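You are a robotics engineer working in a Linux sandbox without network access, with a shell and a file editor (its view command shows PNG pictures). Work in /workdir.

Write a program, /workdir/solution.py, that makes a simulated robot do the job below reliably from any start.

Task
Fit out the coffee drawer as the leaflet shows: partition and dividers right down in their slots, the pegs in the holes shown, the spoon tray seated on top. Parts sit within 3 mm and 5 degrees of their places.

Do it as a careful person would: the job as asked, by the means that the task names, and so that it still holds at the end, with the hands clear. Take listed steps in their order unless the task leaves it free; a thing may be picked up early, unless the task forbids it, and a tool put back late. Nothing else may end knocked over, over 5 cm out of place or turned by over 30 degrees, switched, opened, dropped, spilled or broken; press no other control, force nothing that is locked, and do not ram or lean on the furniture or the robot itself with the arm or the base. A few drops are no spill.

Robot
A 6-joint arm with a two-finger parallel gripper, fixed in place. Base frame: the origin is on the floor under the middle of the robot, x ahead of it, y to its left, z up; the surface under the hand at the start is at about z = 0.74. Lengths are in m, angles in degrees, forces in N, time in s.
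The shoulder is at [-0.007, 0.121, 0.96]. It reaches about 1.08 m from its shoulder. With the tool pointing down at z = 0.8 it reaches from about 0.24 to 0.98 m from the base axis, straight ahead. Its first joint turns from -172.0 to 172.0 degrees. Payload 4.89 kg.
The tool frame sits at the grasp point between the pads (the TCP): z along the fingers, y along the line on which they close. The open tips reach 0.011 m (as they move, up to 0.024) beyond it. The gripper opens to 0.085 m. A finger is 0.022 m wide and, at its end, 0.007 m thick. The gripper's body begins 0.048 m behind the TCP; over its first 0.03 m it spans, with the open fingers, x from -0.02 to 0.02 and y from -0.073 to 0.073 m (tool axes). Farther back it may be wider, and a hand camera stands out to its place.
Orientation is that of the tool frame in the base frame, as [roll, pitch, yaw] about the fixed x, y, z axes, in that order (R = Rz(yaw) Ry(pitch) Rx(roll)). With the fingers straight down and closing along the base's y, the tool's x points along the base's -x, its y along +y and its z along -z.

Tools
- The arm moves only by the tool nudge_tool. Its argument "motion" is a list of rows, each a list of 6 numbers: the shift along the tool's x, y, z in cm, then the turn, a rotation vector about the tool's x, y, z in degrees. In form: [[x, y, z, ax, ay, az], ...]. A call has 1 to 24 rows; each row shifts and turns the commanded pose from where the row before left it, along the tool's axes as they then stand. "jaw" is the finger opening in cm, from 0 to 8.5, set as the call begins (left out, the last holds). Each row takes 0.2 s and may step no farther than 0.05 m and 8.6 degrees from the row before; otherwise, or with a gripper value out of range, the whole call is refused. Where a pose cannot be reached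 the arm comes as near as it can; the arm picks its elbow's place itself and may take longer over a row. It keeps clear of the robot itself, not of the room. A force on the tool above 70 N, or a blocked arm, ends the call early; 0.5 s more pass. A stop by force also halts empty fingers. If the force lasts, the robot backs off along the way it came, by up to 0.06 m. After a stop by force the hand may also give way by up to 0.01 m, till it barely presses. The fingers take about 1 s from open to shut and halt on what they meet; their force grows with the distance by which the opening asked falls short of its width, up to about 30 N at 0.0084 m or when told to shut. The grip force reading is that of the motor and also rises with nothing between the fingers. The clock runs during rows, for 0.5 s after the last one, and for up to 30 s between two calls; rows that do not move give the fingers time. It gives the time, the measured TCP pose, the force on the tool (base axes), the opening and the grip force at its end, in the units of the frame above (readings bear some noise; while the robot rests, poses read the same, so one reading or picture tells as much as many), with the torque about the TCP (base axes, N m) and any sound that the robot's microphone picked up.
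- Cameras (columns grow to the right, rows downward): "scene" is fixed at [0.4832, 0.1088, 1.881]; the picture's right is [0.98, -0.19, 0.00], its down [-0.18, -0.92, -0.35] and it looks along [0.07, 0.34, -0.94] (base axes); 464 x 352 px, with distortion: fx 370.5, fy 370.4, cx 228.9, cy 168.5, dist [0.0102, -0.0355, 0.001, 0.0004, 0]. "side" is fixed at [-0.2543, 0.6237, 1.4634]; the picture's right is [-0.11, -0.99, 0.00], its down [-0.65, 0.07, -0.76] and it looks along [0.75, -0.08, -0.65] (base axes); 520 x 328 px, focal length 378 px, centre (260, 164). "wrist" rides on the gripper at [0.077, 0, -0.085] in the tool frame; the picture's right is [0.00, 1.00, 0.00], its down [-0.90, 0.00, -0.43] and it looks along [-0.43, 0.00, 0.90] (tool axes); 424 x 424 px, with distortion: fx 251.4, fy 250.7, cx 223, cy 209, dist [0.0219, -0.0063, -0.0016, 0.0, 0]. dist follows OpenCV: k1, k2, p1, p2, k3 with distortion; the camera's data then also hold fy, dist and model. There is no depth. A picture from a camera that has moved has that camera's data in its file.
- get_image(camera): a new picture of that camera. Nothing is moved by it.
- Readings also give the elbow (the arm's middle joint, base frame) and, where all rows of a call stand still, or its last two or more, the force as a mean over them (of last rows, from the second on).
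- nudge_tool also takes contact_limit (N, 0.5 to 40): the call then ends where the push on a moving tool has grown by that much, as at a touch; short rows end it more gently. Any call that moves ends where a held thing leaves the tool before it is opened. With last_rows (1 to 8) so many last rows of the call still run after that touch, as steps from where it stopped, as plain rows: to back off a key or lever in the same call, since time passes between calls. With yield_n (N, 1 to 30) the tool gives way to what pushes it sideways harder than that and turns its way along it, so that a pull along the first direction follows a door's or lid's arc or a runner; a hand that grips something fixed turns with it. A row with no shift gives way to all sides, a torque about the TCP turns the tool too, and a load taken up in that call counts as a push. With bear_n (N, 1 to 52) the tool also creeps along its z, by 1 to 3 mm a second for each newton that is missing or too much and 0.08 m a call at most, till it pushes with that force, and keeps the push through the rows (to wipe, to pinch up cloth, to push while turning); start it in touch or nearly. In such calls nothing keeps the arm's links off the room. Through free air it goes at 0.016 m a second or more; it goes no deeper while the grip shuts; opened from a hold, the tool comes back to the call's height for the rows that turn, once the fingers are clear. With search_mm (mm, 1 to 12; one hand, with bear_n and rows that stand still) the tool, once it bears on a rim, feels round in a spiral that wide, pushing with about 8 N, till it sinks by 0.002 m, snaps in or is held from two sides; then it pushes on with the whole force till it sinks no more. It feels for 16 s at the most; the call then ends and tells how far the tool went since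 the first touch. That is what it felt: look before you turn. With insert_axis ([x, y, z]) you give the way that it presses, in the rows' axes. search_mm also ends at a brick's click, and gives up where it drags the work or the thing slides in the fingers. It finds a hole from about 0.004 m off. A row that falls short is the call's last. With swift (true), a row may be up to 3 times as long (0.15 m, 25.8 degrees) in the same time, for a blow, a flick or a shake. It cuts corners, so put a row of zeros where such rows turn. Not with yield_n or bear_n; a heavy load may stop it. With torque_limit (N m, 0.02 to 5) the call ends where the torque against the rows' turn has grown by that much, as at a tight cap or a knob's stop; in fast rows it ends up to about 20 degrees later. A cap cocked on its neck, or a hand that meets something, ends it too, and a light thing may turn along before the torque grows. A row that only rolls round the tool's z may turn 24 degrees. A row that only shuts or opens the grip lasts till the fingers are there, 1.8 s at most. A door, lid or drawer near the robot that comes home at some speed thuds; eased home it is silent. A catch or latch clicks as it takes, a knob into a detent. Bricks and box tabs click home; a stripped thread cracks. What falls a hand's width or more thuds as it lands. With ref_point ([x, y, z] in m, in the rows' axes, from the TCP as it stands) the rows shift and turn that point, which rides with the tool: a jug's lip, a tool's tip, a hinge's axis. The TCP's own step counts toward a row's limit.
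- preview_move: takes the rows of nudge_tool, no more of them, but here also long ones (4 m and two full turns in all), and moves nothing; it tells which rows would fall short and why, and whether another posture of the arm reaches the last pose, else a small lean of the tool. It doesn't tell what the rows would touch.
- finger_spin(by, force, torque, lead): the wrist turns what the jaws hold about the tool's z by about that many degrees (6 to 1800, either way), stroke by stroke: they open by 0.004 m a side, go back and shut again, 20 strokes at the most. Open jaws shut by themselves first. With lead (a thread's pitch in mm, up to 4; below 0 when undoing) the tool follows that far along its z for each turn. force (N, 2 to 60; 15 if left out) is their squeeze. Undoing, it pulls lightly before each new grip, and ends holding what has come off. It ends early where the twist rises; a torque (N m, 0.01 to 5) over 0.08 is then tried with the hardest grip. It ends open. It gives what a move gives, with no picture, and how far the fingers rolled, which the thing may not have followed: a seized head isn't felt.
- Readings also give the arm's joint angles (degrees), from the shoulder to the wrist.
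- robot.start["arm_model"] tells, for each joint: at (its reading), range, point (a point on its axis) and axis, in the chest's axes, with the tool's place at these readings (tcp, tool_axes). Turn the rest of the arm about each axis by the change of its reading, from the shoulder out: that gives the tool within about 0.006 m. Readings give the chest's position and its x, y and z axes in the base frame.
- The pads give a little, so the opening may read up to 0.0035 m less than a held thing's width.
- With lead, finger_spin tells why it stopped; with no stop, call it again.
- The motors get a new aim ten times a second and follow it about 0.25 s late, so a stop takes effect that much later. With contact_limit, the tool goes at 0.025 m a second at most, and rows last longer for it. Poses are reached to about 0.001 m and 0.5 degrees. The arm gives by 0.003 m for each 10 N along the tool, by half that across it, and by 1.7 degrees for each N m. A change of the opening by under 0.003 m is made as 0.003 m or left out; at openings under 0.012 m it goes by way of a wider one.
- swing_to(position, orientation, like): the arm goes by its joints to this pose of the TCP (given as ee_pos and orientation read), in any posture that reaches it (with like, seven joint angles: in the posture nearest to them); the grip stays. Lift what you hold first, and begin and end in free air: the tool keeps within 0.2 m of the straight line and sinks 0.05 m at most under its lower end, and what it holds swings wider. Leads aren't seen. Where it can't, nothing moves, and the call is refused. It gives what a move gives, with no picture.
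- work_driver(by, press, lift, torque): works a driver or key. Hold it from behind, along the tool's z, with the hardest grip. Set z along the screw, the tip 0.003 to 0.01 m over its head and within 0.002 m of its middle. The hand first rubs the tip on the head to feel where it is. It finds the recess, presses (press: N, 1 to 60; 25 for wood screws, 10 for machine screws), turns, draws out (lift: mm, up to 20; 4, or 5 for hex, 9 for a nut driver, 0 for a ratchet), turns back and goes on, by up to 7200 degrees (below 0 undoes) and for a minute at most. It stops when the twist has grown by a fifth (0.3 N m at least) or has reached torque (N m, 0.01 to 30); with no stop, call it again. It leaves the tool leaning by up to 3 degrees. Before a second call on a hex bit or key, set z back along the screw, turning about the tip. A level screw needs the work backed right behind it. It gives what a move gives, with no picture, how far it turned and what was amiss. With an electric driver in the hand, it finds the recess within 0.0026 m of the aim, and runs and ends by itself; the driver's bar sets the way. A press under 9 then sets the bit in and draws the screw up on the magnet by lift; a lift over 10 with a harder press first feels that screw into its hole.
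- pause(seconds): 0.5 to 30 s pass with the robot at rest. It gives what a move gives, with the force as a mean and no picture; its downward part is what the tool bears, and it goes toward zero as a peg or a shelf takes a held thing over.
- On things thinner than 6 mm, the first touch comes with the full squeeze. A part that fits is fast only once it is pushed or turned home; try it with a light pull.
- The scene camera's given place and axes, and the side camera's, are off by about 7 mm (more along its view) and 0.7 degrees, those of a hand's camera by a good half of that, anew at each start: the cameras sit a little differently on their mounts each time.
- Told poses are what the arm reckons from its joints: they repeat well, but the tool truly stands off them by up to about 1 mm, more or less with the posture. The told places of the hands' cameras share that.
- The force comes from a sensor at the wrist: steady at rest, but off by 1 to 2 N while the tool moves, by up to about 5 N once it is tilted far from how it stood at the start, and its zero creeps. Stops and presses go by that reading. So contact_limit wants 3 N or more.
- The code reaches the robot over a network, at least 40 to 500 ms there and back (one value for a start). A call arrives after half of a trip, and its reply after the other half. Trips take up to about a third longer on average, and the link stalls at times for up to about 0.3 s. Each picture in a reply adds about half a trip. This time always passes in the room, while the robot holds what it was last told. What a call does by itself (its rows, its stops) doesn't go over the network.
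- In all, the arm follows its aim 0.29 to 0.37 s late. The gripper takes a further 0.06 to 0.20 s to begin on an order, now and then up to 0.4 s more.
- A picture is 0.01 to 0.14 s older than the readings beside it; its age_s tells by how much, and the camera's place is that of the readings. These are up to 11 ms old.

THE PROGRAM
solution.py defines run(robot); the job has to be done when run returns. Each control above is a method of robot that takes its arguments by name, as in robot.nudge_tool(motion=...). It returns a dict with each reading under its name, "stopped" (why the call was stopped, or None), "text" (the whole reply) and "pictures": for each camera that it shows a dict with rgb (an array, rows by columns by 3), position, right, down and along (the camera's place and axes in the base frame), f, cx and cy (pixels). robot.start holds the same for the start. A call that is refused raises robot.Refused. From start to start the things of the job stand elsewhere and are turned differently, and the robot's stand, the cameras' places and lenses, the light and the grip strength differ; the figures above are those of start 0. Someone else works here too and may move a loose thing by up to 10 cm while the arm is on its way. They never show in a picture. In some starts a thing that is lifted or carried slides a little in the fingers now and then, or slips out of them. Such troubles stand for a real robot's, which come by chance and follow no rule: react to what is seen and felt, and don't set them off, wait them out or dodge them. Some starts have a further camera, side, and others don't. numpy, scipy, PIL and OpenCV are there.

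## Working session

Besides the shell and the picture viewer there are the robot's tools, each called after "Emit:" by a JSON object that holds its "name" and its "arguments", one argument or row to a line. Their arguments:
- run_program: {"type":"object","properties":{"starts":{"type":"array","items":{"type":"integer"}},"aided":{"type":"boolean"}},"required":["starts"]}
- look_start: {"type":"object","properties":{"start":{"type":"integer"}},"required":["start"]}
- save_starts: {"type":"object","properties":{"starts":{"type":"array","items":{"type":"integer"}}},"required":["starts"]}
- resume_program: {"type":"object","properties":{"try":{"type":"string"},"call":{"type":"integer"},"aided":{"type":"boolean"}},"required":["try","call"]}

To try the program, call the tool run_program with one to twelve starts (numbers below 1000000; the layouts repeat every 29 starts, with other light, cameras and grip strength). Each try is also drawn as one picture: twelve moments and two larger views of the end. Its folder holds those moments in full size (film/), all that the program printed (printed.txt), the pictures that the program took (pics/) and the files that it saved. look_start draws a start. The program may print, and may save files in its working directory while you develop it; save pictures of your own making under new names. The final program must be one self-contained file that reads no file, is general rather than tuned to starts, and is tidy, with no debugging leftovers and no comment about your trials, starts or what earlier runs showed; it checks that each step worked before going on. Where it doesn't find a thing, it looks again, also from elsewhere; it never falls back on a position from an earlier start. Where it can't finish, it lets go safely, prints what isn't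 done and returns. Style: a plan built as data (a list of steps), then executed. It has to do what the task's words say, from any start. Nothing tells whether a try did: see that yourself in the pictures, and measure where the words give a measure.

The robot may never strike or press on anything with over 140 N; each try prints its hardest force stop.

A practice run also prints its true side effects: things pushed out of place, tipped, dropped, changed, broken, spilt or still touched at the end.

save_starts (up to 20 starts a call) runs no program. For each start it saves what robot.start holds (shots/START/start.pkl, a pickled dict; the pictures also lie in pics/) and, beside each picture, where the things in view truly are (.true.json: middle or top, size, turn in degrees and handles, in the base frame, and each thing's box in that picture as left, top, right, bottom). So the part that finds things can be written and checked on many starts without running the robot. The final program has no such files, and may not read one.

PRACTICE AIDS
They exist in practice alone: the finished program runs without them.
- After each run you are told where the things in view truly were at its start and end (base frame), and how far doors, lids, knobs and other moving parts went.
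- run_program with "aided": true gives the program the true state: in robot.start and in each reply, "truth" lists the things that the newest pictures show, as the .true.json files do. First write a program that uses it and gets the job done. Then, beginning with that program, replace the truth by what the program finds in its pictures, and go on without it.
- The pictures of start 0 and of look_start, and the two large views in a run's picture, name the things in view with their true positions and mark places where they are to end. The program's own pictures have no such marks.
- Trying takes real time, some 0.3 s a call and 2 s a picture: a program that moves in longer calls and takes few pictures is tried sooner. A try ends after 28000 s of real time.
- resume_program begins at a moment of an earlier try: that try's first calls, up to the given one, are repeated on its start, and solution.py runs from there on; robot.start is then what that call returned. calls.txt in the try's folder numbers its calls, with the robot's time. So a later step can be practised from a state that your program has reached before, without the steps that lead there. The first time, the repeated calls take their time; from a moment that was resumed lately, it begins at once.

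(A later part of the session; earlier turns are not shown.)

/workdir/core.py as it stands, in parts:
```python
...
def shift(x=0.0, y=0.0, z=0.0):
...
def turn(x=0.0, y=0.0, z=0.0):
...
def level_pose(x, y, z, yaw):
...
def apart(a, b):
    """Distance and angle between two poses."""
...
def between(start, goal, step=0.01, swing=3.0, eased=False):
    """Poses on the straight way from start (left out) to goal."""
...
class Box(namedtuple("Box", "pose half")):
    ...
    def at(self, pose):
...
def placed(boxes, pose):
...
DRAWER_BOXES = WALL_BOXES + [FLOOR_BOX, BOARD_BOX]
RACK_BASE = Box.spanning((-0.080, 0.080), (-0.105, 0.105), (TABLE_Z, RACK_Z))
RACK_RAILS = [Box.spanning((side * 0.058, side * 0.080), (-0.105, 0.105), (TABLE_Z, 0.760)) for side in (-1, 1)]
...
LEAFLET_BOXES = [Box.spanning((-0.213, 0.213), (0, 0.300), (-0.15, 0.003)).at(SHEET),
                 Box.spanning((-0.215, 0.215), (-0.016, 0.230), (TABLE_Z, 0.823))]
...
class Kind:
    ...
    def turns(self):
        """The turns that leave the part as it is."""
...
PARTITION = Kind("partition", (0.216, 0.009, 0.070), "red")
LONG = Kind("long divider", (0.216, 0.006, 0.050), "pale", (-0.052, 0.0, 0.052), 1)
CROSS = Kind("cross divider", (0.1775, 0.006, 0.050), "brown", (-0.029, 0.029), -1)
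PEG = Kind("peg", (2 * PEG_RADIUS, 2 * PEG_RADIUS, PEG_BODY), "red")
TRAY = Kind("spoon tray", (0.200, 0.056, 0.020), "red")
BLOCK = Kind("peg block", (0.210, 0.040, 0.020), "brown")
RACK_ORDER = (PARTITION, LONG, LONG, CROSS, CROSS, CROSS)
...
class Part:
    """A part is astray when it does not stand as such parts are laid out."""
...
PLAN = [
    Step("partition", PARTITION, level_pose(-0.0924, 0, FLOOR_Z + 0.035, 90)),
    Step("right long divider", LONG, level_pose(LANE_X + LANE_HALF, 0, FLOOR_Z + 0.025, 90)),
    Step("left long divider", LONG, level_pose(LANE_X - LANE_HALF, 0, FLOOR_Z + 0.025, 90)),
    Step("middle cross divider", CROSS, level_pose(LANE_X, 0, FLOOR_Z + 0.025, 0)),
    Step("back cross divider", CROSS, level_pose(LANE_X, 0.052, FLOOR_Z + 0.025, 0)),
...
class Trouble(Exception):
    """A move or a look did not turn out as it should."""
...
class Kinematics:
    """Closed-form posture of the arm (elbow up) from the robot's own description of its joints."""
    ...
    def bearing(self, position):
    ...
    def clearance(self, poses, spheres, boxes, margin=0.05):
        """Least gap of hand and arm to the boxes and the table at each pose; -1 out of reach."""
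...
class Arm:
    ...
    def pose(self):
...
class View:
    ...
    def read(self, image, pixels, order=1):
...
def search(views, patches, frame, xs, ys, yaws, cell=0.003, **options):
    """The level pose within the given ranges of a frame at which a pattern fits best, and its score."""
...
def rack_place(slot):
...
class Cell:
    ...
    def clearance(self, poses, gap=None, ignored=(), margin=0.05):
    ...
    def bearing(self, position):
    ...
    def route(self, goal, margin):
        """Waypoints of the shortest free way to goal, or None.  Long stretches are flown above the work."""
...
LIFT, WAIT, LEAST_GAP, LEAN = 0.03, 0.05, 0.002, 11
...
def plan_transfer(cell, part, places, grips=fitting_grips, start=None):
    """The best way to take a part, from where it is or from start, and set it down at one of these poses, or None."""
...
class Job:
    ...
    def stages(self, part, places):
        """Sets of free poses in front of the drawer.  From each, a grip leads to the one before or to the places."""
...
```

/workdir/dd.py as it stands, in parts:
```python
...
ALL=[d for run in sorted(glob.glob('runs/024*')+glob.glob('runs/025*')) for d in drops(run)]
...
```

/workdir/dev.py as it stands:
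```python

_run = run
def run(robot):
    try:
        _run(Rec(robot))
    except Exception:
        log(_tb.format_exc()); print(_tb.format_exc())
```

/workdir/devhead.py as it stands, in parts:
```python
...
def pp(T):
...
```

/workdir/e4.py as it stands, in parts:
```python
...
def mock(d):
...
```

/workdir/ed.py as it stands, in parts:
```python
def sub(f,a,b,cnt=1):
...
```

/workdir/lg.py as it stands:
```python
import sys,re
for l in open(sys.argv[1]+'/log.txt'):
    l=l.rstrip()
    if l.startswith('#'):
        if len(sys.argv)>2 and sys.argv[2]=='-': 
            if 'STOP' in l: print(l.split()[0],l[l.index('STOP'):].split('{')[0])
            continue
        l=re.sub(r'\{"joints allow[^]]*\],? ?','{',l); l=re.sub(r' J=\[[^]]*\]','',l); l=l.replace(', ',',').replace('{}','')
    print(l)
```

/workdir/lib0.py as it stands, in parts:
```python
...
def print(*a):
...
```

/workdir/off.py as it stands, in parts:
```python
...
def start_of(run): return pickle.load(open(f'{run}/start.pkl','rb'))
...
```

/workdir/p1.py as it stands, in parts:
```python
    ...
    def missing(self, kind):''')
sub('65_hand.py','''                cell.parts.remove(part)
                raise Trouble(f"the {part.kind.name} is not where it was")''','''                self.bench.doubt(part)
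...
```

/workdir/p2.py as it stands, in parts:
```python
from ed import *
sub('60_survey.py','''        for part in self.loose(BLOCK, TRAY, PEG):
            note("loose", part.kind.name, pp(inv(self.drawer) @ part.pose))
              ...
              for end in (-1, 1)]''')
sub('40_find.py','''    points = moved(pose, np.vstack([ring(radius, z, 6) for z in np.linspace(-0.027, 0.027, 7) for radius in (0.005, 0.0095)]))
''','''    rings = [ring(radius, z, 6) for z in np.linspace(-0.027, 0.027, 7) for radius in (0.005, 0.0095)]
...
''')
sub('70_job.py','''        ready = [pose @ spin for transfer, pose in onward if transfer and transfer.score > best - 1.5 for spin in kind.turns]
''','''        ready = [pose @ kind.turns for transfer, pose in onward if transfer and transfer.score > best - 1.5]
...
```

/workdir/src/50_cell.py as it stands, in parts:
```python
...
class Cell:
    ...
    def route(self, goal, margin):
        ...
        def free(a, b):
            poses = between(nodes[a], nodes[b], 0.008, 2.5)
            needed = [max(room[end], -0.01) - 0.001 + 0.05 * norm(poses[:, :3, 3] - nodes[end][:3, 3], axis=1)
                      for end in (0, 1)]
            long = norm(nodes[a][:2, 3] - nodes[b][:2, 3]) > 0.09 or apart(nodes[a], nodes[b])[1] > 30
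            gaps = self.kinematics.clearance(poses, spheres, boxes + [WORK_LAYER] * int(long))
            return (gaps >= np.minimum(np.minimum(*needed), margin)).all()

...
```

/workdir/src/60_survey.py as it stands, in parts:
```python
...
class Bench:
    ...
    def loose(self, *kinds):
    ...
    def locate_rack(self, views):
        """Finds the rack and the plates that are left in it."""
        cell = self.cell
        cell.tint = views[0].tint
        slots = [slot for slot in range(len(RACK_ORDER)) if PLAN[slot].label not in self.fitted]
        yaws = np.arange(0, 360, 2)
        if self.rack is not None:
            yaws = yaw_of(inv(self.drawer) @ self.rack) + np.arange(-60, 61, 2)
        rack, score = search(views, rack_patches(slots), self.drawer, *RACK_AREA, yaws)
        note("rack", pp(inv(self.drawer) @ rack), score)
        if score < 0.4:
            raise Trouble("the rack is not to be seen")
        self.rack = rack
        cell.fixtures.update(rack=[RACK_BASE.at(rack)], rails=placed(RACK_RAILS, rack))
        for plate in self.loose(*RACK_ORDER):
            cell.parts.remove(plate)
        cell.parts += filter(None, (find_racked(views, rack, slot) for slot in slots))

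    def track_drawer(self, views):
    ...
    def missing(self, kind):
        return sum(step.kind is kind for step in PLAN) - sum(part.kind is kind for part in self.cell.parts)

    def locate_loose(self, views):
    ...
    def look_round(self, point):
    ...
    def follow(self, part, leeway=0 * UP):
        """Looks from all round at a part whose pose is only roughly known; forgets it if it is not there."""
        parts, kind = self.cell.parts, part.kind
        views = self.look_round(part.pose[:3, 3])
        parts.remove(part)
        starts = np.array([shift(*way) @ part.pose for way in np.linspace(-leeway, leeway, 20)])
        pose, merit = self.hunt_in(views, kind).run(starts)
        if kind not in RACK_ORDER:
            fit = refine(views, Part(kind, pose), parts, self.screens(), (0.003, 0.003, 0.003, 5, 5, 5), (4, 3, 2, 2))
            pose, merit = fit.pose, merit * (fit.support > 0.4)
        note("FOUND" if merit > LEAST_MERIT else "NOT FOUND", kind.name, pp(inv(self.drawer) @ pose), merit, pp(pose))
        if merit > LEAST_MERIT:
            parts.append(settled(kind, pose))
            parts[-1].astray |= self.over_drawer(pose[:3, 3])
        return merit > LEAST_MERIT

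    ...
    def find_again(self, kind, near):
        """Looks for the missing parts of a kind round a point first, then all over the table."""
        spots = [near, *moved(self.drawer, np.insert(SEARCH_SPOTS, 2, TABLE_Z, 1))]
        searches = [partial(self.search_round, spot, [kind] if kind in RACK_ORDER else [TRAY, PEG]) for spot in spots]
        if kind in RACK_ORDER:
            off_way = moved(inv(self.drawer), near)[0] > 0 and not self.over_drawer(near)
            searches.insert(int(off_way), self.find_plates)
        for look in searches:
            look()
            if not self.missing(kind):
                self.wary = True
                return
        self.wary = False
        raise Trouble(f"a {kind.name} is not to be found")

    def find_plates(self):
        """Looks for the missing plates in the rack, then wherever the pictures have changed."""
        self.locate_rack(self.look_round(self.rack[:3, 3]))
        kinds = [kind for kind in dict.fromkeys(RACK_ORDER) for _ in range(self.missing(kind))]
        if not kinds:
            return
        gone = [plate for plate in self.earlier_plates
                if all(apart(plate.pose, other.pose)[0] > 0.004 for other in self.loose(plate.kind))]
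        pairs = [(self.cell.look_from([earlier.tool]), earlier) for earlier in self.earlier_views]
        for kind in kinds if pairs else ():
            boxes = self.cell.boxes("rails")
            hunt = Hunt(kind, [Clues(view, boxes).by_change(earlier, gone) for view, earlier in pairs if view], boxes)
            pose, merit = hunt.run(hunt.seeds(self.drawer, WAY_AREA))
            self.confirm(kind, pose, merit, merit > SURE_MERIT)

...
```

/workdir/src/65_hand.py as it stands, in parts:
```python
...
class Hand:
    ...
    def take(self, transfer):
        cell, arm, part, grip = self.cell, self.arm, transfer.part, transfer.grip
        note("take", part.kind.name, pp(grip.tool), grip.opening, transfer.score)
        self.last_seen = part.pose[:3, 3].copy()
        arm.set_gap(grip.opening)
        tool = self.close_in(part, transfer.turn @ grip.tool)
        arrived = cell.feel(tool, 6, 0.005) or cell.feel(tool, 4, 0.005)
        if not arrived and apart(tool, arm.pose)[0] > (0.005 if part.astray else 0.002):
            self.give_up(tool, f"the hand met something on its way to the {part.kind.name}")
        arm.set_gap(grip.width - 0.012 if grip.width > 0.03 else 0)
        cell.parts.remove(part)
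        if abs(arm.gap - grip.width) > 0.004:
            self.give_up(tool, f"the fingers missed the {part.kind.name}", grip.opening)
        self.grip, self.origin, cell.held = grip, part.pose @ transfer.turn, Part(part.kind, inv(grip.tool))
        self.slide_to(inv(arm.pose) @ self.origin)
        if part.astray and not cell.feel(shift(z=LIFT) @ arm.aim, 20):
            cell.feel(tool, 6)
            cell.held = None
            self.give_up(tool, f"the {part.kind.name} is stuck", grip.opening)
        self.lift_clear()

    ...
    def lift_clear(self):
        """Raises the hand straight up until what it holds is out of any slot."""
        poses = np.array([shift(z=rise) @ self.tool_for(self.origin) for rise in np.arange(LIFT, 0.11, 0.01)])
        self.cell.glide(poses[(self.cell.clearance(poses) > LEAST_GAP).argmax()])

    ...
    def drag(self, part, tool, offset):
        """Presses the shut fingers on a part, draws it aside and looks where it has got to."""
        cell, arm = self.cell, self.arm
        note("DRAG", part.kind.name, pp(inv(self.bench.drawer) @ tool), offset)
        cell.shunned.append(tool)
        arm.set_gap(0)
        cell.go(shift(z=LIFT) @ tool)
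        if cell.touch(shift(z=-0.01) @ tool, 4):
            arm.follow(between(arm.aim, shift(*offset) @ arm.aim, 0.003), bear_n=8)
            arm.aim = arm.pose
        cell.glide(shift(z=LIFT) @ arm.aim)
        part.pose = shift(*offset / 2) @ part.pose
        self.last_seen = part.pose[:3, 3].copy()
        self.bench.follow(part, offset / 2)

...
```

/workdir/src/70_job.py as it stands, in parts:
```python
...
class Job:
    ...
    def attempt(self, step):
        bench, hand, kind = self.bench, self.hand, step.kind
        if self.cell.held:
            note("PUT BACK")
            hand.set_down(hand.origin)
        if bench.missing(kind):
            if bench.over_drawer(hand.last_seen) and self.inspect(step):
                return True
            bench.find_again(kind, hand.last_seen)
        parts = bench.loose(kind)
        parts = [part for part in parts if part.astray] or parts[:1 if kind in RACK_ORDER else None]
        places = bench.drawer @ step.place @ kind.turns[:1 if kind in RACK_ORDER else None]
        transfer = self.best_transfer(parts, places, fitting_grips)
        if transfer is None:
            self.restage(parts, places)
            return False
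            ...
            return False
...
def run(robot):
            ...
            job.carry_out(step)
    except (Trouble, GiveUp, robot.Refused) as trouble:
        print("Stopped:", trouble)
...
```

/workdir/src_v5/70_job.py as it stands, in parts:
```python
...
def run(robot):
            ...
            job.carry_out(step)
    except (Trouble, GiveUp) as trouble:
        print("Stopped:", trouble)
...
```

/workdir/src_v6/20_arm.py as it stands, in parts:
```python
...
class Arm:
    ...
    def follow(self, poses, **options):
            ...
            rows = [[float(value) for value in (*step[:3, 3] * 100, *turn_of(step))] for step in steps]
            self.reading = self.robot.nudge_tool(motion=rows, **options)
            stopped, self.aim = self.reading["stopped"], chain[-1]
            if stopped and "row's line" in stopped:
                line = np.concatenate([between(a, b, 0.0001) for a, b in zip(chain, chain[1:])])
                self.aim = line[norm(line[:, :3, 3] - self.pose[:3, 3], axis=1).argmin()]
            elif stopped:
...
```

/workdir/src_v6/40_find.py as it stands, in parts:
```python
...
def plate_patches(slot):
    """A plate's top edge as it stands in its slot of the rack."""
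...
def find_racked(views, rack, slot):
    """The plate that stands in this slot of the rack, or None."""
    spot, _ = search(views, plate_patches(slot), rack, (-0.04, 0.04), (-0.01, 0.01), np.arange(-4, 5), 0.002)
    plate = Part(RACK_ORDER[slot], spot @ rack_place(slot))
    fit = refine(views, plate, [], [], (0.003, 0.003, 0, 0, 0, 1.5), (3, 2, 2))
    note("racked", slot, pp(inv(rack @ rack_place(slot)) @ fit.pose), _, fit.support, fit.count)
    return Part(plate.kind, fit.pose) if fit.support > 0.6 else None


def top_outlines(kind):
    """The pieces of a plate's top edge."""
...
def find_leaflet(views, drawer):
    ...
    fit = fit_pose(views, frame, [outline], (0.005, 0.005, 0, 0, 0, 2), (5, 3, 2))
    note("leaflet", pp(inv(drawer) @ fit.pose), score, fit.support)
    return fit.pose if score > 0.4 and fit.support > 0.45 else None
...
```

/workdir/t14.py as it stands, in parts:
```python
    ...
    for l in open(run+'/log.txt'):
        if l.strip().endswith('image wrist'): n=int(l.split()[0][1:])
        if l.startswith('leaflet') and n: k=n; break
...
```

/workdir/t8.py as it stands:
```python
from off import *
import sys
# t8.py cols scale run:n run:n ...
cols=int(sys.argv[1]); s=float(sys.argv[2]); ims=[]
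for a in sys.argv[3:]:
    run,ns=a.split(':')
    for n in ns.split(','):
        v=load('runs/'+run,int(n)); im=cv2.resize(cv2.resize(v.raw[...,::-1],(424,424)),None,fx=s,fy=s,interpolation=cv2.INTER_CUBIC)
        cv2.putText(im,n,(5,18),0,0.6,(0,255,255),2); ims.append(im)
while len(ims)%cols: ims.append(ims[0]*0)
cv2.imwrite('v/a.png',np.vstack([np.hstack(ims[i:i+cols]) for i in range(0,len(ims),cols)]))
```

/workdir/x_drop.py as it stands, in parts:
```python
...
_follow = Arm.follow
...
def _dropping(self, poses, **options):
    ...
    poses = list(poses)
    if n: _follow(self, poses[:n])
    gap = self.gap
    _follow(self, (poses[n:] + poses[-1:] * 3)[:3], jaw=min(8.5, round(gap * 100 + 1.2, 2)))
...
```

```bash
cd /workdir; cat e2.py | head -30; python3 build.py devhead.py dev.py >/dev/null; cat build.py; cat > e7.py <<'E'
from e4 import *
job=mock(ALL[0]); cell,bench=job.cell,job.bench
cell.kinematics=Kinematics(start_of('runs/032_start46'))
D=level_pose(.6027,.3893,0,-36.94); rack=D@level_pose(-.470,-.055,0,58)
bench.drawer,bench.rack=D,rack
cell.fixtures=dict(drawer=placed(DRAWER_BOXES,D),leaflet=placed(LEAFLET_BOXES,D@level_pose(-.0919,.1543,0,0)),rack=[RACK_BASE.at(rack)],rails=placed(RACK_RAILS,rack))
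def P(t,r): return D@shift(*np.array(t)/1000)@turn(*r)
cell.parts=[Part(PARTITION,D@PLAN[0].place),Part(LONG,D@PLAN[1].place)]+[Part(CROSS,rack@rack_place(s)) for s in (3,4,5)]
cell.parts+=[Part(BLOCK,P([196.2,10.4,750],[0,0,92.89])),Part(TRAY,P([311.2,-103.8,758],[0,0,77.11])),Part(PEG,P([131.2,-276.3,780],[0,0,0]))]
part=Part(LONG,P([-322.7,-134.8,744.4],[-69.57,-66.12,67.16]),True); cell.parts.append(part)
places=D@PLAN[2].place@LONG.turns[:1]
st=job.stages(part,places)
tr=plan_transfer(cell,part,st[1],all_grips); print(pp(inv(D)@tr.place),pp(tr.grip.tool))
tool=part.pose@tr.turn@tr.grip.tool
cell.parts.remove(part); cell.held=Part(LONG,inv(tr.grip.tool)); cell.arm.aim=shift(z=0.03)@tool; cell.arm.reading=dict(cell.arm.reading,finger_gap=0.05)
goal=shift(z=WAIT)@tr.place@tr.grip.tool
print(cell.route(goal,0.003))
for name,e in (('a',cell.arm.aim),('g',goal)):
    hub=cell.hub(cell.bearing(e[:3,3]))
    print(name,pp(e),cell.clearance([shift(z=r)@e for r in (0,.04,.08,.13,.2)]).round(3), cell.clearance(hub))
    for r in (0.04,.13,.2): print(r,cell.clearance(between(shift(z=r)@e,hub,0.02,8)).round(3))
E
python3 e7.py
```

```text
from dd import *
import sys
def world(d):
    parts=[Part(KINDS[n],p) for n,p in d['parts'] if p[0,3]<4]
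    fx={n:[Box(*b) for b in bs] for n,bs in d['fixtures'].items()}
    fx['rack']=[Box.spanning((-0.08,0.08),(-0.105,0.105),(TABLE_Z,RACK_Z)).at(d['rack'])]
    return parts,[b for bs in fx.values() for b in bs]+[b for p in parts for b in p.boxes]
def truth_of(d,pose):
    name={'partition':'drawer partition','peg':'saucer peg'}.get(d['kind'],d['kind'])
    c=[t for n in d['after']+d['close'] for t in load(d['run'],n).truth if t['name']==name]
    return min(c,key=lambda t:norm(pose[:3,3]-t['centre'])) if c else None
def report(i,d,pose,m,t0):
    k=KINDS[d['kind']]; t=truth_of(d,pose); c=pose[:3,3].copy()
    if k is PEG: c=moved(pose,(0,0,-0.0055))
    if k is TRAY: c=moved(pose,(0,0,-0.004))
    print(i,d['kind'],'merit',round(m,2),'err',t and ((c-t['centre'])*1000).round(1),'tilt',round(np.degrees(np.arccos(pose[2,2]))),t and t['tilt'],'yaw',round(yaw_of(pose)),t and t['yaw'],'t',round(time.time()-t0,1),flush=True)
def tile(i,d,pose,n=2):
    k=KINDS[d['kind']]; out=[]
    for v in views(d,'close')[1:1+n]:
        im=canvas(v,2); wire(im,v,k.box.at(pose))
        if k is PEG: wire(im,v,PIN_BOX.at(pose),(255,255,0))
        if k.notches: dots(im,v.project(moved(pose,notch_lines(k).reshape(-1,3))),(255,0,255))
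        c=np.clip(v.project(pose[:3,3])*2,190,848-190).astype(int); im=im[c[1]-190:c[1]+190,c[0]-190:c[0]+190].copy(); cv2.putText(im,str(i),(5,18),0,0.6,(0,255,255),2); out.append(im)
    return out
def save(ims,cols=5):
    while len(ims)%cols: ims.append(ims[0]*0)
    cv2.imwrite('v/a.png',np.vstack([np.hstack(ims[i:i+cols]) for i in range(0,len(ims),cols)]))
if __name__=='__main__':
  ims=[]
  for i in map(int,sys.argv[1:]):
import glob,sys,re
src=''.join(open(f).read() for f in sorted(glob.glob('/workdir/src/[0-9]*.py')))
open('/workdir/core.py','w').write(src)
if len(sys.argv)>1 and sys.argv[1]=='final': src=re.sub(r'(?m)^ *note\(.*\n','',src); compile(src,'s','exec')
elif len(sys.argv)>1: src+=''.join(open('/workdir/'+f).read() for f in sys.argv[1:])
if len(sys.argv)>1: open('/workdir/solution.py','w').write(src)
[70.0, -141.9, 846.6] [-8.64, 89.7, -8.64] [-33.1, -21.8, 0.0] [29.58, 110.4, 110.4]
None
a [242.7, 449.8, 796.0] [-63.5, 137.97, 18.89] [-0.    -0.     0.005  0.05   0.05 ] [0.05]
0.04 [0.001 0.002 0.018 0.032 0.047 0.05  0.05  0.05  0.05  0.05 ]
0.13 [0.05 0.05 0.05 0.05 0.05 0.05]
0.2 [0.05 0.05 0.05 0.05 0.05]
g [564.3, 221.7, 933.2] [-131.44, -65.62, -59.9] [0.013 0.02  0.034 0.05  0.05 ] [0.05]
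0.04 [0.024 0.025 0.025 0.025 0.026 0.029 0.032 0.036 0.04  0.045 0.048 0.05
 0.05  0.05  0.05  0.05  0.05  0.05  0.05  0.05 ]
0.13 [0.05 0.05 0.05 0.05 0.05 0.05 0.05 0.05 0.05 0.05 0.05 0.05 0.05 0.05
 0.05 0.05 0.05 0.05 0.05 0.05]
0.2 [0.05 0.05 0.05 0.05 0.05 0.05 0.05 0.05 0.05 0.05 0.05 0.05 0.05 0.05
 0.05 0.05 0.05 0.05 0.05 0.05]
```

```bash
cd /workdir; python3 lg.py runs/032_start49 - | grep -v -E '^(  stage|inhand|seen|level|lowered|track|butt|cal|loose|leaflet|restage|sound)|STOP stopped in row [0-9]*: the force on the tool changed' | sed -E 's/(FOUND.*[0-9]) \[[^]]*\] \[[^]]*\]$/\1/' | cut -c1-150 | head -100
```

```text
rack [-458.0, -151.0, 0.0] [0.0, 0.0, 74.0] 0.7671
racked 0 [-1.1, 0.0, 0.0] [0.0, 0.0, -0.87] 0.551 0.9024 296
racked 1 [-0.2, -0.0, 0.0] [0.0, 0.0, -0.84] 0.695 1.0 452
racked 2 [0.2, -0.0, 0.0] [0.0, 0.0, -0.83] 0.7442 1.0 449
racked 3 [0.8, -0.0, 0.0] [0.0, 0.0, -0.84] 0.8842 1.0 430
racked 4 [1.3, -0.0, 0.0] [0.0, 0.0, -0.84] 0.9644 1.0 430
racked 5 [1.7, -0.0, 0.0] [0.0, 0.0, -0.83] 0.9793 0.9953 427
STEP partition
take partition [-20.0, 0.0, 33.5] [0.0, 180.0, 0.0] 0.023 10.4373
DROP
TROUBLE partition practice drop: the held thing left the tool
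LOST partition [-152.3, -0.9, 918.7] [-0.16, -0.16, 89.99]
verify partition [0.0, -1.0, 4.3] [0.2, -0.06, 0.09] 0.0218 21
NOT SEATED
rack [-458.0, -151.0, 0.0] [0.0, 0.0, 74.0] 0.6835
racked 0 [10.7, -5.9, 0.0] [0.0, 0.0, 3.0] -0.6667 0.0 0
racked 1 [-0.6, -0.1, 0.0] [0.0, 0.0, -0.82] 0.953 0.8204 845
racked 2 [-0.1, -0.1, 0.0] [0.0, 0.0, -0.8] 0.9548 0.9909 979
racked 3 [0.4, -0.2, 0.0] [0.0, 0.0, -0.79] 0.9472 0.9962 796
racked 4 [1.0, -0.2, 0.0] [0.0, 0.0, -0.79] 0.9803 0.9911 776
racked 5 [1.6, -0.3, 0.0] [0.0, 0.0, -0.81] 0.9672 0.9935 768
HUNT partition [-247.6, -4.7, 837.6] [-13.22, -11.08, -89.64] 0.7874 True
FOUND partition [-247.6, -5.1, 837.3] [-13.74, -10.94, -89.67] 0.8705
take partition [-20.0, 0.0, 33.5] [0.0, 180.0, 0.0] 0.023 10.3731
verify partition [0.0, 0.3, 0.1] [0.69, -0.01, 0.03] 0.81 746
STEP right long divider
take long divider [-20.0, 0.0, 23.4] [0.0, 180.0, 0.0] 0.02 10.4474
verify right long divider [0.0, 0.3, 0.2] [0.06, 0.05, 0.2] 0.9866 883
STEP left long divider
take long divider [-20.0, 0.0, 23.4] [0.0, 180.0, 0.0] 0.02 10.4229
DROP
TROUBLE left long divider practice drop: the held thing left the tool
LOST long divider [-286.9, -5.4, 897.3] [0.08, 0.08, 89.39]
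verify left long divider [0.9, -0.5, 2.2] [0.04, 0.11, -0.82] 0.0134 12
NOT SEATED
rack [-458.0, -151.0, 0.0] [0.0, 0.0, 74.0] 0.7374
racked 2 [14.6, -5.4, 0.0] [0.0, 0.0, -0.81] 0.1167 0.0481 47
racked 3 [0.4, -0.0, 0.0] [0.0, 0.0, -0.82] 0.9098 0.6725 538
racked 4 [1.0, -0.0, 0.0] [0.0, 0.0, -0.78] 0.9788 0.9936 780
racked 5 [1.6, -0.2, 0.0] [0.0, 0.0, -0.81] 0.9667 0.9884 766
HUNT long divider [-324.1, -55.9, 756.2] [-92.34, 87.9, -51.03] 0.8965 True
FOUND long divider [-324.2, -55.2, 755.8] [-93.32, 88.47, -50.52] 0.8452
DRAG long divider [-324.2, -50.2, 783.5] [0.0, 180.0, -0.0] [-0.0713, -0.0838, 0.0]
FOUND long divider [-323.3, -152.9, 755.2] [-92.13, 89.89, -51.51] 0.841
STAGE [100.0, -280.0, 751.0] [80.93, 46.72, 46.72]
take long divider [-3.7, 22.2, -0.0] [-10.68, 122.05, -122.05] 0.06 -4.6427
TROUBLE left long divider the fingers missed the long divider
rack [-467.0, -190.0, 0.0] [0.0, 0.0, 56.0] 0.763
racked 2 [-34.4, 4.6, 0.0] [0.0, 0.0, 2.82] 0.1298 0.0732 78
racked 3 [-1.6, -0.3, 0.0] [0.0, 0.0, -0.53] 0.9457 0.7754 656
racked 4 [-1.3, 0.2, 0.0] [0.0, 0.0, -0.47] 0.9789 0.9866 811
racked 5 [-1.1, 0.2, 0.0] [0.0, 0.0, -0.55] 0.976 0.9863 794
HUNT long divider [-323.4, -153.4, 755.0] [-90.85, 87.48, -51.87] 0.9584 True
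FOUND long divider [-323.3, -153.1, 755.1] [-92.28, 88.95, -51.19] 0.8545
STAGE [200.0, -280.0, 751.0] [80.93, 46.72, 46.72]
take long divider [-29.7, 23.1, -0.0] [-20.53, 116.4, -116.4] 0.072 -5.012
#280 STOP stopped in row 1: the held thing left the tool; the commanded pose is now the measured one 
TROUBLE left long divider the fingers missed the long divider
rack [-473.0, -193.0, 0.0] [0.0, 0.0, 56.0] 0.7339
racked 2 [14.2, 10.7, 0.0] [0.0, 0.0, -0.76] 0.133 0.0953 92
racked 3 [2.5, -0.1, 0.0] [0.0, 0.0, -0.68] 0.9129 0.641 507
racked 4 [2.9, 0.2, 0.0] [0.0, 0.0, -0.63] 0.9747 0.9845 761
racked 5 [3.3, 0.2, 0.0] [0.0, 0.0, -0.57] 0.9627 0.9803 745
HUNT long divider [-327.3, -152.8, 755.0] [-91.04, 87.07, -51.77] 0.9532 True
FOUND long divider [-327.6, -152.8, 755.4] [-91.49, 88.26, -51.3] 0.8973
STAGE [100.0, -280.0, 751.0] [80.93, 46.72, 46.72]
take long divider [-22.5, 20.6, -0.0] [-0.0, 127.28, -127.28] 0.072 -4.0974
TROUBLE left long divider the hand met something on its way to the long divider
STAGE [100.0, -280.0, 751.0] [-80.93, -46.72, 46.72]
take long divider [22.5, -20.6, 0.0] [0.0, 127.28, 127.28] 0.072 -4.5879
TROUBLE left long divider the fingers missed the long divider
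rack [-473.0, -193.0, 0.0] [0.0, 0.0, 54.0] 0.7264
racked 2 [16.8, -9.5, 0.0] [0.0, 0.0, -2.23] 0.1339 0.0507 50
racked 3 [1.8, -0.3, 0.0] [0.0, 0.0, 1.34] 0.9258 0.6388 504
racked 4 [0.9, 0.1, 0.0] [0.0, 0.0, 1.32] 0.9624 0.9909 763
racked 5 [0.1, 0.0, 0.0] [0.0, 0.0, 1.28] 0.9647 0.9934 751
HUNT long divider [-324.0, -152.3, 754.5] [-89.73, 85.38, -53.13] 0.9614 True
FOUND long divider [-323.9, -152.3, 754.2] [-90.24, 85.83, -53.2] 0.8903
STAGE [70.0, -141.9, 846.6] [121.5, -11.7, -121.5]
take long divider [-10.6, 21.8, -0.0] [-29.58, 110.4, -110.4] 0.072 -2.494
FOUND long divider [69.6, -140.3, 845.0] [117.28, -26.62, -121.98] 0.7114
STAGE [100.0, -280.0, 765.0] [0.0, 0.0, 60.0]
take long divider [60.7, 0.0, 26.8] [-0.0, -140.0, -0.0] 0.028 3.5268
FOUND long divider [99.1, -280.8, 765.5] [0.39, 0.32, 59.89] 0.9073
take long divider [-20.0, 0.0, 23.4] [0.0, 180.0, 0.0] 0.02 10.5154
verify left long divider [0.4, 0.9, 0.0] [0.14, 0.03, -0.07] 0.9787 874
STEP middle cross divider
take cross divider [-0.8, 0.0, 23.4] [0.0, 180.0, 0.0] 0.02 10.0595
DROP
TROUBLE middle cross divider practice drop: the held thing left the tool
LOST cross divider [-185.5, -43.4, 889.2] [0.2, -0.0, 0.19]
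verify middle cross divider [0.1, 1.9, 0.4] [-0.21, 0.1, -2.13] 0.0451 31
NOT SEATED
rack [-473.0, -193.0, 0.0] [0.0, 0.0, 54.0] 0.739
racked 3 [-2.6, 5.2, 0.0] [0.0, 0.0, 1.02] 0.2234 0.0659 52
racked 4 [1.0, 0.1, 0.0] [0.0, 0.0, 1.36] 0.926 0.5273 406
racked 5 [0.2, -0.1, 0.0] [0.0, 0.0, 1.36] 0.956 0.9854 745
HUNT cross divider [-185.3, -124.1, 870.9] [0.17, 0.39, -0.02] 0.8081 True
FOUND cross divider [-186.3, -124.4, 871.0] [-0.75, 0.61, 0.44] 0.6058
HUNT cross divider [-187.4, -127.2, 872.5] [-3.06, -11.52, -179.5] 0.6275 True
```

```bash
cd /workdir; cat runs/02[3-9]*/log.txt runs/03*/log.txt 2>/dev/null | grep "^racked" | awk '{s=$(NF-2); p=$(NF-1); t=s+p; if (t>0.45 && t<1.45) print t, $0}' | sort -n | cut -c1-120 | awk 'NR%1==0' | head -70; grep -n "DRAG" runs/032_start49/log.txt | head -3; grep -n "image" runs/032_start49/log.txt | sed -n '60,110p' | tr '\n' ' ' | sed 's/image wrist//g'
```

```text
0.455 racked 5 [-14.8, 0.0, 0.0] [0.0, 0.0, -0.78] 0.2636 0.1914 160
1.088 racked 5 [0.2, -0.6, 0.0] [0.0, 0.0, 0.68] 0.5993 0.4887 390
1.3713 racked 5 [1.9, 0.8, 0.0] [0.0, 0.0, 0.08] 0.6971 0.6742 538
1.4453 racked 5 [1.3, 2.4, 0.0] [0.0, 0.0, -1.48] 0.764 0.6813 496
1.447 racked 5 [2.6, 2.5, 0.0] [0.0, 0.0, -2.12] 0.7671 0.6799 495
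1.4471 racked 4 [0.9, 0.2, 0.0] [0.0, 0.0, 1.36] 0.9244 0.5227 403
302:DRAG long divider [-324.2, -50.2, 783.5] [0.0, 180.0, -0.0] [-0.0713, -0.0838, 0.0]
671:DRAG cross divider [-190.4, -136.5, 922.5] [-81.04, 140.36, 14.29] [-0.0259, -0.0305, 0.0]
761:DRAG cross divider [-229.9, -226.5, 772.5] [-41.55, 155.05, 7.33] [-0.0659, -0.0235, 0.0]
260:#190  266:#193  268:#195  270:#197  272:#199  279:#201  281:#203  283:#205  285:#207  287:#209  291:#212  293:#214  295:#216  297:#218  301:#220  312:#230  314:#232  316:#234  318:#236  322:#238  336:#249  338:#251  340:#253  342:#255  349:#257  351:#259  353:#261  355:#263  357:#265  361:#268  363:#270  365:#272  367:#274  371:#276  384:#286  386:#288  388:#290  390:#292  397:#294  399:#296  401:#298  403:#300  405:#302  409:#305  411:#307  413:#309  415:#311  419:#313  431:#321  446:#333  448:#335  
```

```bash
cd /workdir; sed -n 299,312p runs/032_start49/log.txt | cut -c1-330; python3 t8.py 4 1 032_start49:212,214,216,218,230,232,234,236
```

```text
restage
#219 nudge rows=20  t=451.4 p=[0.4209, 0.1759, 1.0631] o=[179.7, 0.3, -130.3] F=[1.0, 0.4, -0.2] M=[-0.04, 0.14, -0.01] gap=0.0852 g=0.0 J=[6.3, -14.8, 0.0, 114.5, 99.7, 89.6, -43.4]  {"joints allow a turn about the tool's z of": [210.0, -130.0]}
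#220 image wrist
DRAG long divider [-324.2, -50.2, 783.5] [0.0, 180.0, -0.0] [-0.0713, -0.0838, 0.0]
#221 nudge rows=1 {'jaw': 0.0} t=462.6 p=[0.4209, 0.176, 1.0631] o=[179.7, 0.3, -130.3] F=[0.6, 0.5, -0.6] M=[-0.05, 0.09, -0.02] gap=0.0 g=24.5 J=[6.3, -14.8, 0.0, 114.5, 99.7, 89.6, -43.4]  {'mean force': [0.59, 0.27, -0.43], "joints allow a turn about the tool's z of": [210.0, -130.0]}
#222 nudge rows=23  t=468.0 p=[0.3212, 0.5605, 0.8123] o=[-180.0, 0.1, 139.7] F=[0.7, 0.1, 0.1] M=[0.0, 0.11, 0.0] gap=0.0 g=24.6 J=[52.5, 31.0, 0.0, 102.4, 133.5, 90.1, 92.8]  {"joints allow a turn about the tool's z of": [80.0, -260.0]}
#223 nudge rows=13 {'contact_limit': 4} t=470.3 p=[0.3217, 0.5601, 0.7888] o=[-180.0, 0.1, 139.7] F=[0.9, -0.1, 0.3] M=[0.02, 0.09, -0.01] gap=0.0 g=24.7 J=[52.5, 33.3, 0.0, 103.1, 136.5, 90.1, 92.8] STOP stopped in row 9: the force on the tool changed by as much as was asked; the commanded pose now lies on the row's line, as fa
#224 nudge rows=7 {'contact_limit': 4} t=471.3 p=[0.3216, 0.5601, 0.7888] o=[-180.0, 0.1, 139.7] F=[0.7, -0.4, 0.4] M=[0.06, 0.07, -0.01] gap=0.0 g=25.2 J=[52.5, 33.3, 0.0, 103.2, 136.5, 90.1, 92.8] STOP stopped in row 2: the force on the tool changed by as much as was asked; the commanded pose now lies on the row's line, as far
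#225 nudge rows=24 {'bear_n': 8} t=476.8 p=[0.276, 0.507, 0.7861] o=[179.6, -0.1, 139.6] F=[3.8, 2.8, 6.9] M=[0.08, 0.12, -0.07] gap=0.0 g=24.8 J=[52.8, 27.1, 0.0, 115.3, 142.8, 90.0, 93.3]  {"joints allow a turn about the tool's z of": [80.0, -260.0]}
#226 nudge rows=13 {'bear_n': 8} t=480.1 p=[0.2503, 0.4766, 0.7862] o=[179.6, -0.1, 139.5] F=[3.7, 3.6, 7.1] M=[0.05, 0.12, -0.06] gap=0.0 g=24.9 J=[53.1, 23.6, 0.0, 121.6, 145.5, 89.9, 93.6]  {"joints allow a turn about the tool's z of": [80.0, -260.0]}
#227 nudge rows=3  t=481.4 p=[0.2496, 0.4755, 0.8127] o=[-179.9, 0.0, 139.5] F=[0.9, 0.1, -0.9] M=[0.0, 0.1, -0.04] gap=0.0 g=24.2 J=[53.1, 20.2, 0.0, 120.6, 140.7, 90.0, 93.6]  {"joints allow a turn about the tool's z of": [80.0, -260.0]}
#228 nudge rows=1 {'jaw': 8.5} t=483.5 p=[0.2496, 0.4755, 0.8127] o=[-179.9, 0.0, 139.5] F=[0.4, 0.2, -0.6] M=[-0.02, 0.04, -0.04] gap=0.0852 g=0.2 J=[53.1, 20.3, 0.0, 120.6, 140.7, 90.0, 93.6]  {'mean force': [0.5, 0.13, -0.59], "joints allow a turn about the tool's z of": [80.0, -260.0]}
#229 nudge rows=9  t=486.1 p=[0.2277, 0.5284, 0.9908] o=[-179.6, 13.9, 166.8] F=[1.3, -0.7, -0.2] M=[0.11, 0.16, -0.01] gap=0.0852 g=0.1 J=[64.4, 10.7, 0.0, 102.8, 116.1, 103.7, 77.4]  {"joints allow a turn about the tool's z of": [90.0, -250.0]}
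#230 image wrist
```

View /workdir/v/a.png

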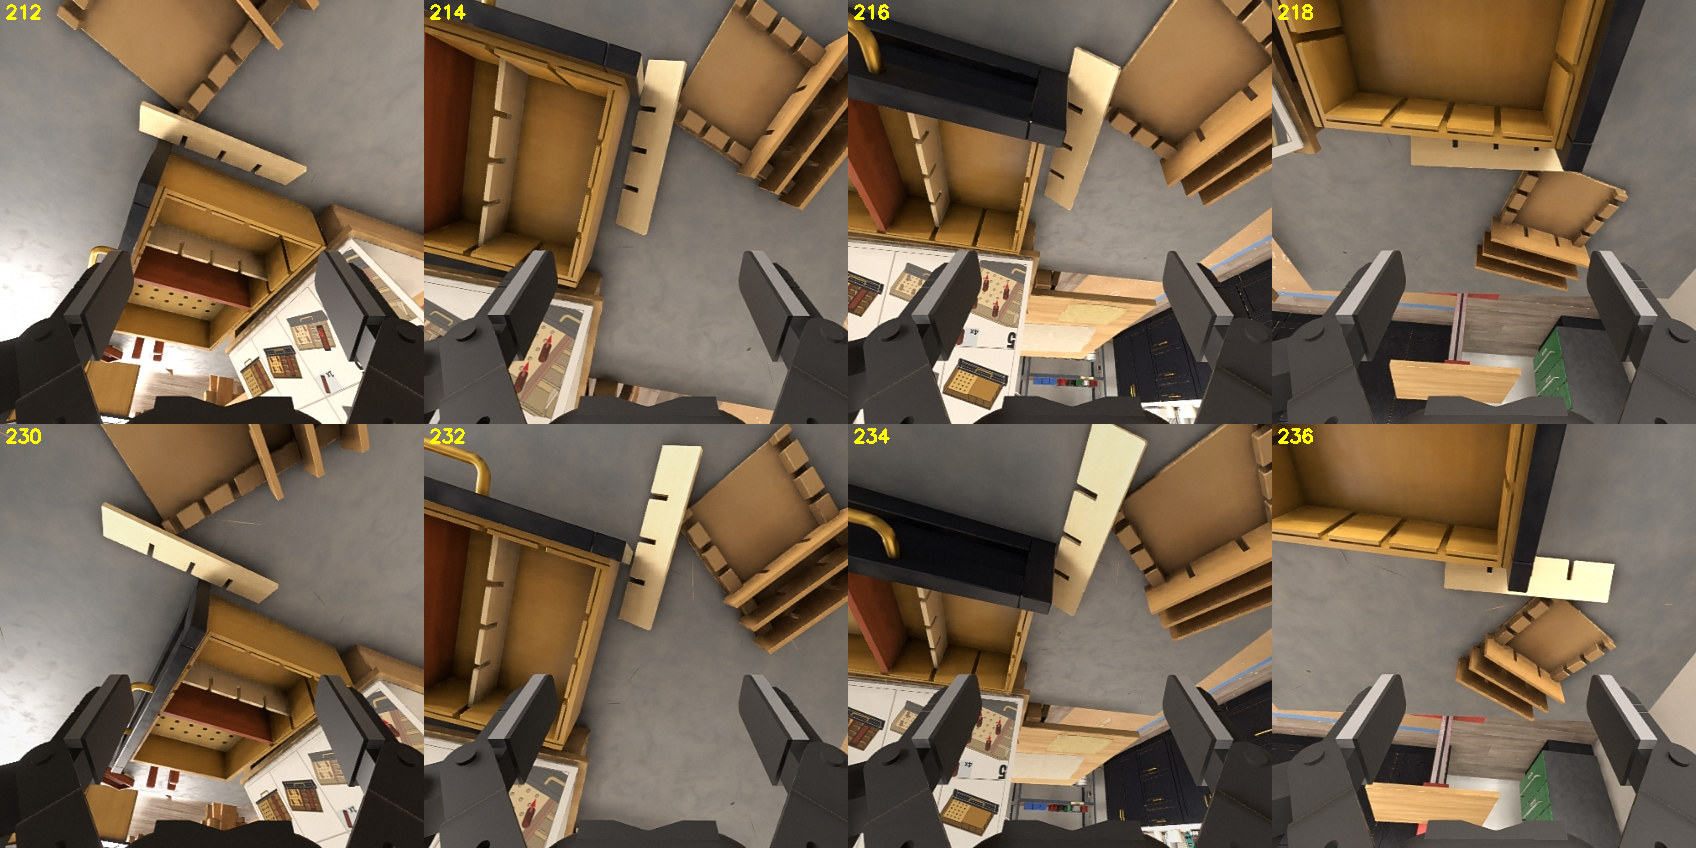

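```bash
cd /workdir; cp -r src src_v7; cat > p.py <<'E'
from ed import *
sub('20_arm.py','''            self.reading = self.robot.nudge_tool(motion=rows, **options)
''','''            try:
                self.reading = self.robot.nudge_tool(motion=rows, **options)
            except self.robot.Refused as refusal:
                raise Trouble(str(refusal)) from refusal
''')
sub('70_job.py','except (Trouble, GiveUp, robot.Refused) as trouble','except (Trouble, GiveUp) as trouble')
sub('70_job.py','''        if bench.missing(kind):
''','''        if bench.missing(kind) and not any(part.astray for part in bench.loose(kind)):
''')
sub('50_cell.py','norm(poses[:, :3, 3] - nodes[end][:3, 3], axis=1)','norm(poses[:, :2, 3] - nodes[end][:2, 3], axis=1)')
sub('65_hand.py','np.arange(LIFT, 0.11, 0.01)','np.arange(LIFT, 0.15, 0.01)')
sub('65_hand.py','0.003), bear_n=8)','0.003), bear_n=5)')
sub('65_hand.py','''        self.last_seen = part.pose[:3, 3].copy()
        self.bench.follow(part, offset / 2)
''','''        self.last_seen = part.pose[:3, 3].copy()
        if part.kind in RACK_ORDER:
            self.bench.relocate_rack()
        self.bench.follow(part, offset / 2)
''')
sub('40_find.py','''    spot, _ = search(views, plate_patches(slot)''','''    spot, score = search(views, plate_patches(slot)''')
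sub('40_find.py','@ fit.pose), _, fit.support','@ fit.pose), score, fit.support')
sub('40_find.py','if fit.support > 0.6 else None\n\n\ndef top_outlines','if score + fit.support > 1 else None\n\n\ndef top_outlines')
sub('60_survey.py','''        for plate in self.loose(*RACK_ORDER):
            cell.parts.remove(plate)
        cell.parts += filter(None, (find_racked(views, rack, slot) for slot in slots))
''','''        cell.parts = [part for part in cell.parts if part.astray or part not in self.loose(*RACK_ORDER)]
        plates = [find_racked(views, rack, slot) for slot in slots]
        cell.parts += [plate for plate in plates if plate and self.is_new(plate.kind, plate.pose)]

    def relocate_rack(self):
        self.locate_rack(self.look_round(self.rack[:3, 3]))
''')
sub('60_survey.py','''        return sum(step.kind is kind for step in PLAN) - sum(part.kind is kind for part in self.cell.parts)
''','''        return max(sum(step.kind is kind for step in PLAN) - sum(part.kind is kind for part in self.cell.parts), 0)

    def is_new(self, kind, pose):
        return all(apart(part.pose, pose)[0] > 0.015 for part in self.cell.parts if part.kind is kind)
''')
sub('60_survey.py','''            pose, merit = fit.pose, merit * (fit.support > 0.4)
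''','''            pose, merit = fit.pose, merit * (fit.support > 0.4)
        merit *= self.is_new(kind, pose)
''')
sub('60_survey.py','''        """Looks for the missing parts of a kind round a point first, then all over the table."""
        spots =''','''        """Looks for a missing part of a kind round a point first, then all over the table."""
        missing = self.missing(kind)
        spots =''')
sub('60_survey.py','''            if not self.missing(kind):
                self.wary = True''','''            if self.missing(kind) < missing:
                self.wary = True''')
sub('60_survey.py','''        self.locate_rack(self.look_round(self.rack[:3, 3]))
        kinds = [kind for kind in dict.fromkeys(RACK_ORDER) for _ in range(self.missing(kind))]
''','''        self.relocate_rack()
        kinds = [kind for kind in dict.fromkeys(RACK_ORDER) if self.missing(kind)]
''')
E
python3 p.py && python3 build.py devhead.py dev.py && python3 lint.py; python3 e7.py | head -3
cat > p.py <<'E'
s=open('x_drop.py').read()
s=s.replace("    if n: _follow(self, poses[:n])\n","    if n and not _follow(self, poses[:n]): return False\n")
open('x_drop.py','w').write(s)
E
python3 p.py; cat lint.py | head -30
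```

```text
unknown attrs ['SIGNS']
unused ['_b', '_time'] []
[70.0, -141.9, 846.6] [-8.64, 89.7, -8.64] [-33.1, -21.8, 0.0] [29.58, 110.4, 110.4]
[array([[-0.56581716, -0.76334244,  0.31170381,  0.24269283],
       [-0.65143125,  0.64560397,  0.39853838,  0.44982919],
import ast,sys,builtins,symtable
src=open(sys.argv[1] if len(sys.argv)>1 else 'solution.py').read()
top=symtable.symtable(src,'s','exec'); defined={s.get_name() for s in top.get_symbols() if s.is_assigned() or s.is_imported() or s.is_namespace()}
used=set()
def walk(t):
    for s in t.get_symbols():
        if s.is_referenced() and (s.is_global() or t is top):
            used.add(s.get_name())
            if s.get_name() not in defined and not hasattr(builtins,s.get_name()): print('undefined',s.get_name(),'in',t.get_name())
    for c in t.get_children(): walk(c)
walk(top)
tree=ast.parse(src); attrs={n.attr for n in ast.walk(tree) if isinstance(n,ast.Attribute) and isinstance(n.ctx,ast.Load)}
meths={f.name for c in ast.walk(tree) if isinstance(c,ast.ClassDef) for f in c.body if isinstance(f,ast.FunctionDef)}
stores={n.attr for n in ast.walk(tree) if isinstance(n,ast.Attribute) and isinstance(n.ctx,ast.Store)}
own={n.attr for n in ast.walk(tree) if isinstance(n,ast.Attribute) and ((isinstance(n.value,ast.Name) and n.value.id in('self','cell','arm','hand','bench','job')) or (isinstance(n.value,ast.Attribute) and n.value.attr in('cell','arm','hand','bench','fitter')))}
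fields={t.target.id for c in ast.walk(tree) if isinstance(c,ast.ClassDef) for t in c.body if isinstance(t,ast.AnnAssign)}
print('unknown attrs',sorted(own-meths-stores-fields-{'half','count','tried'}))
print('unused',sorted(defined-used-{'run'}),sorted(m for m in (meths|stores)-attrs if not m.startswith('__')))
```

```bash
cd /workdir; cat > p.py <<'E'
from ed import *
sub('65_hand.py','''        part.pose = shift(*offset / 2) @ part.pose
''','''        part.pose, part.astray = shift(*offset / 2) @ part.pose, True
''')
E
python3 p.py && python3 build.py devhead.py dev.py && python3 lint.py
```

```text
unknown attrs ['SIGNS']
unused ['_b', '_time'] []
```

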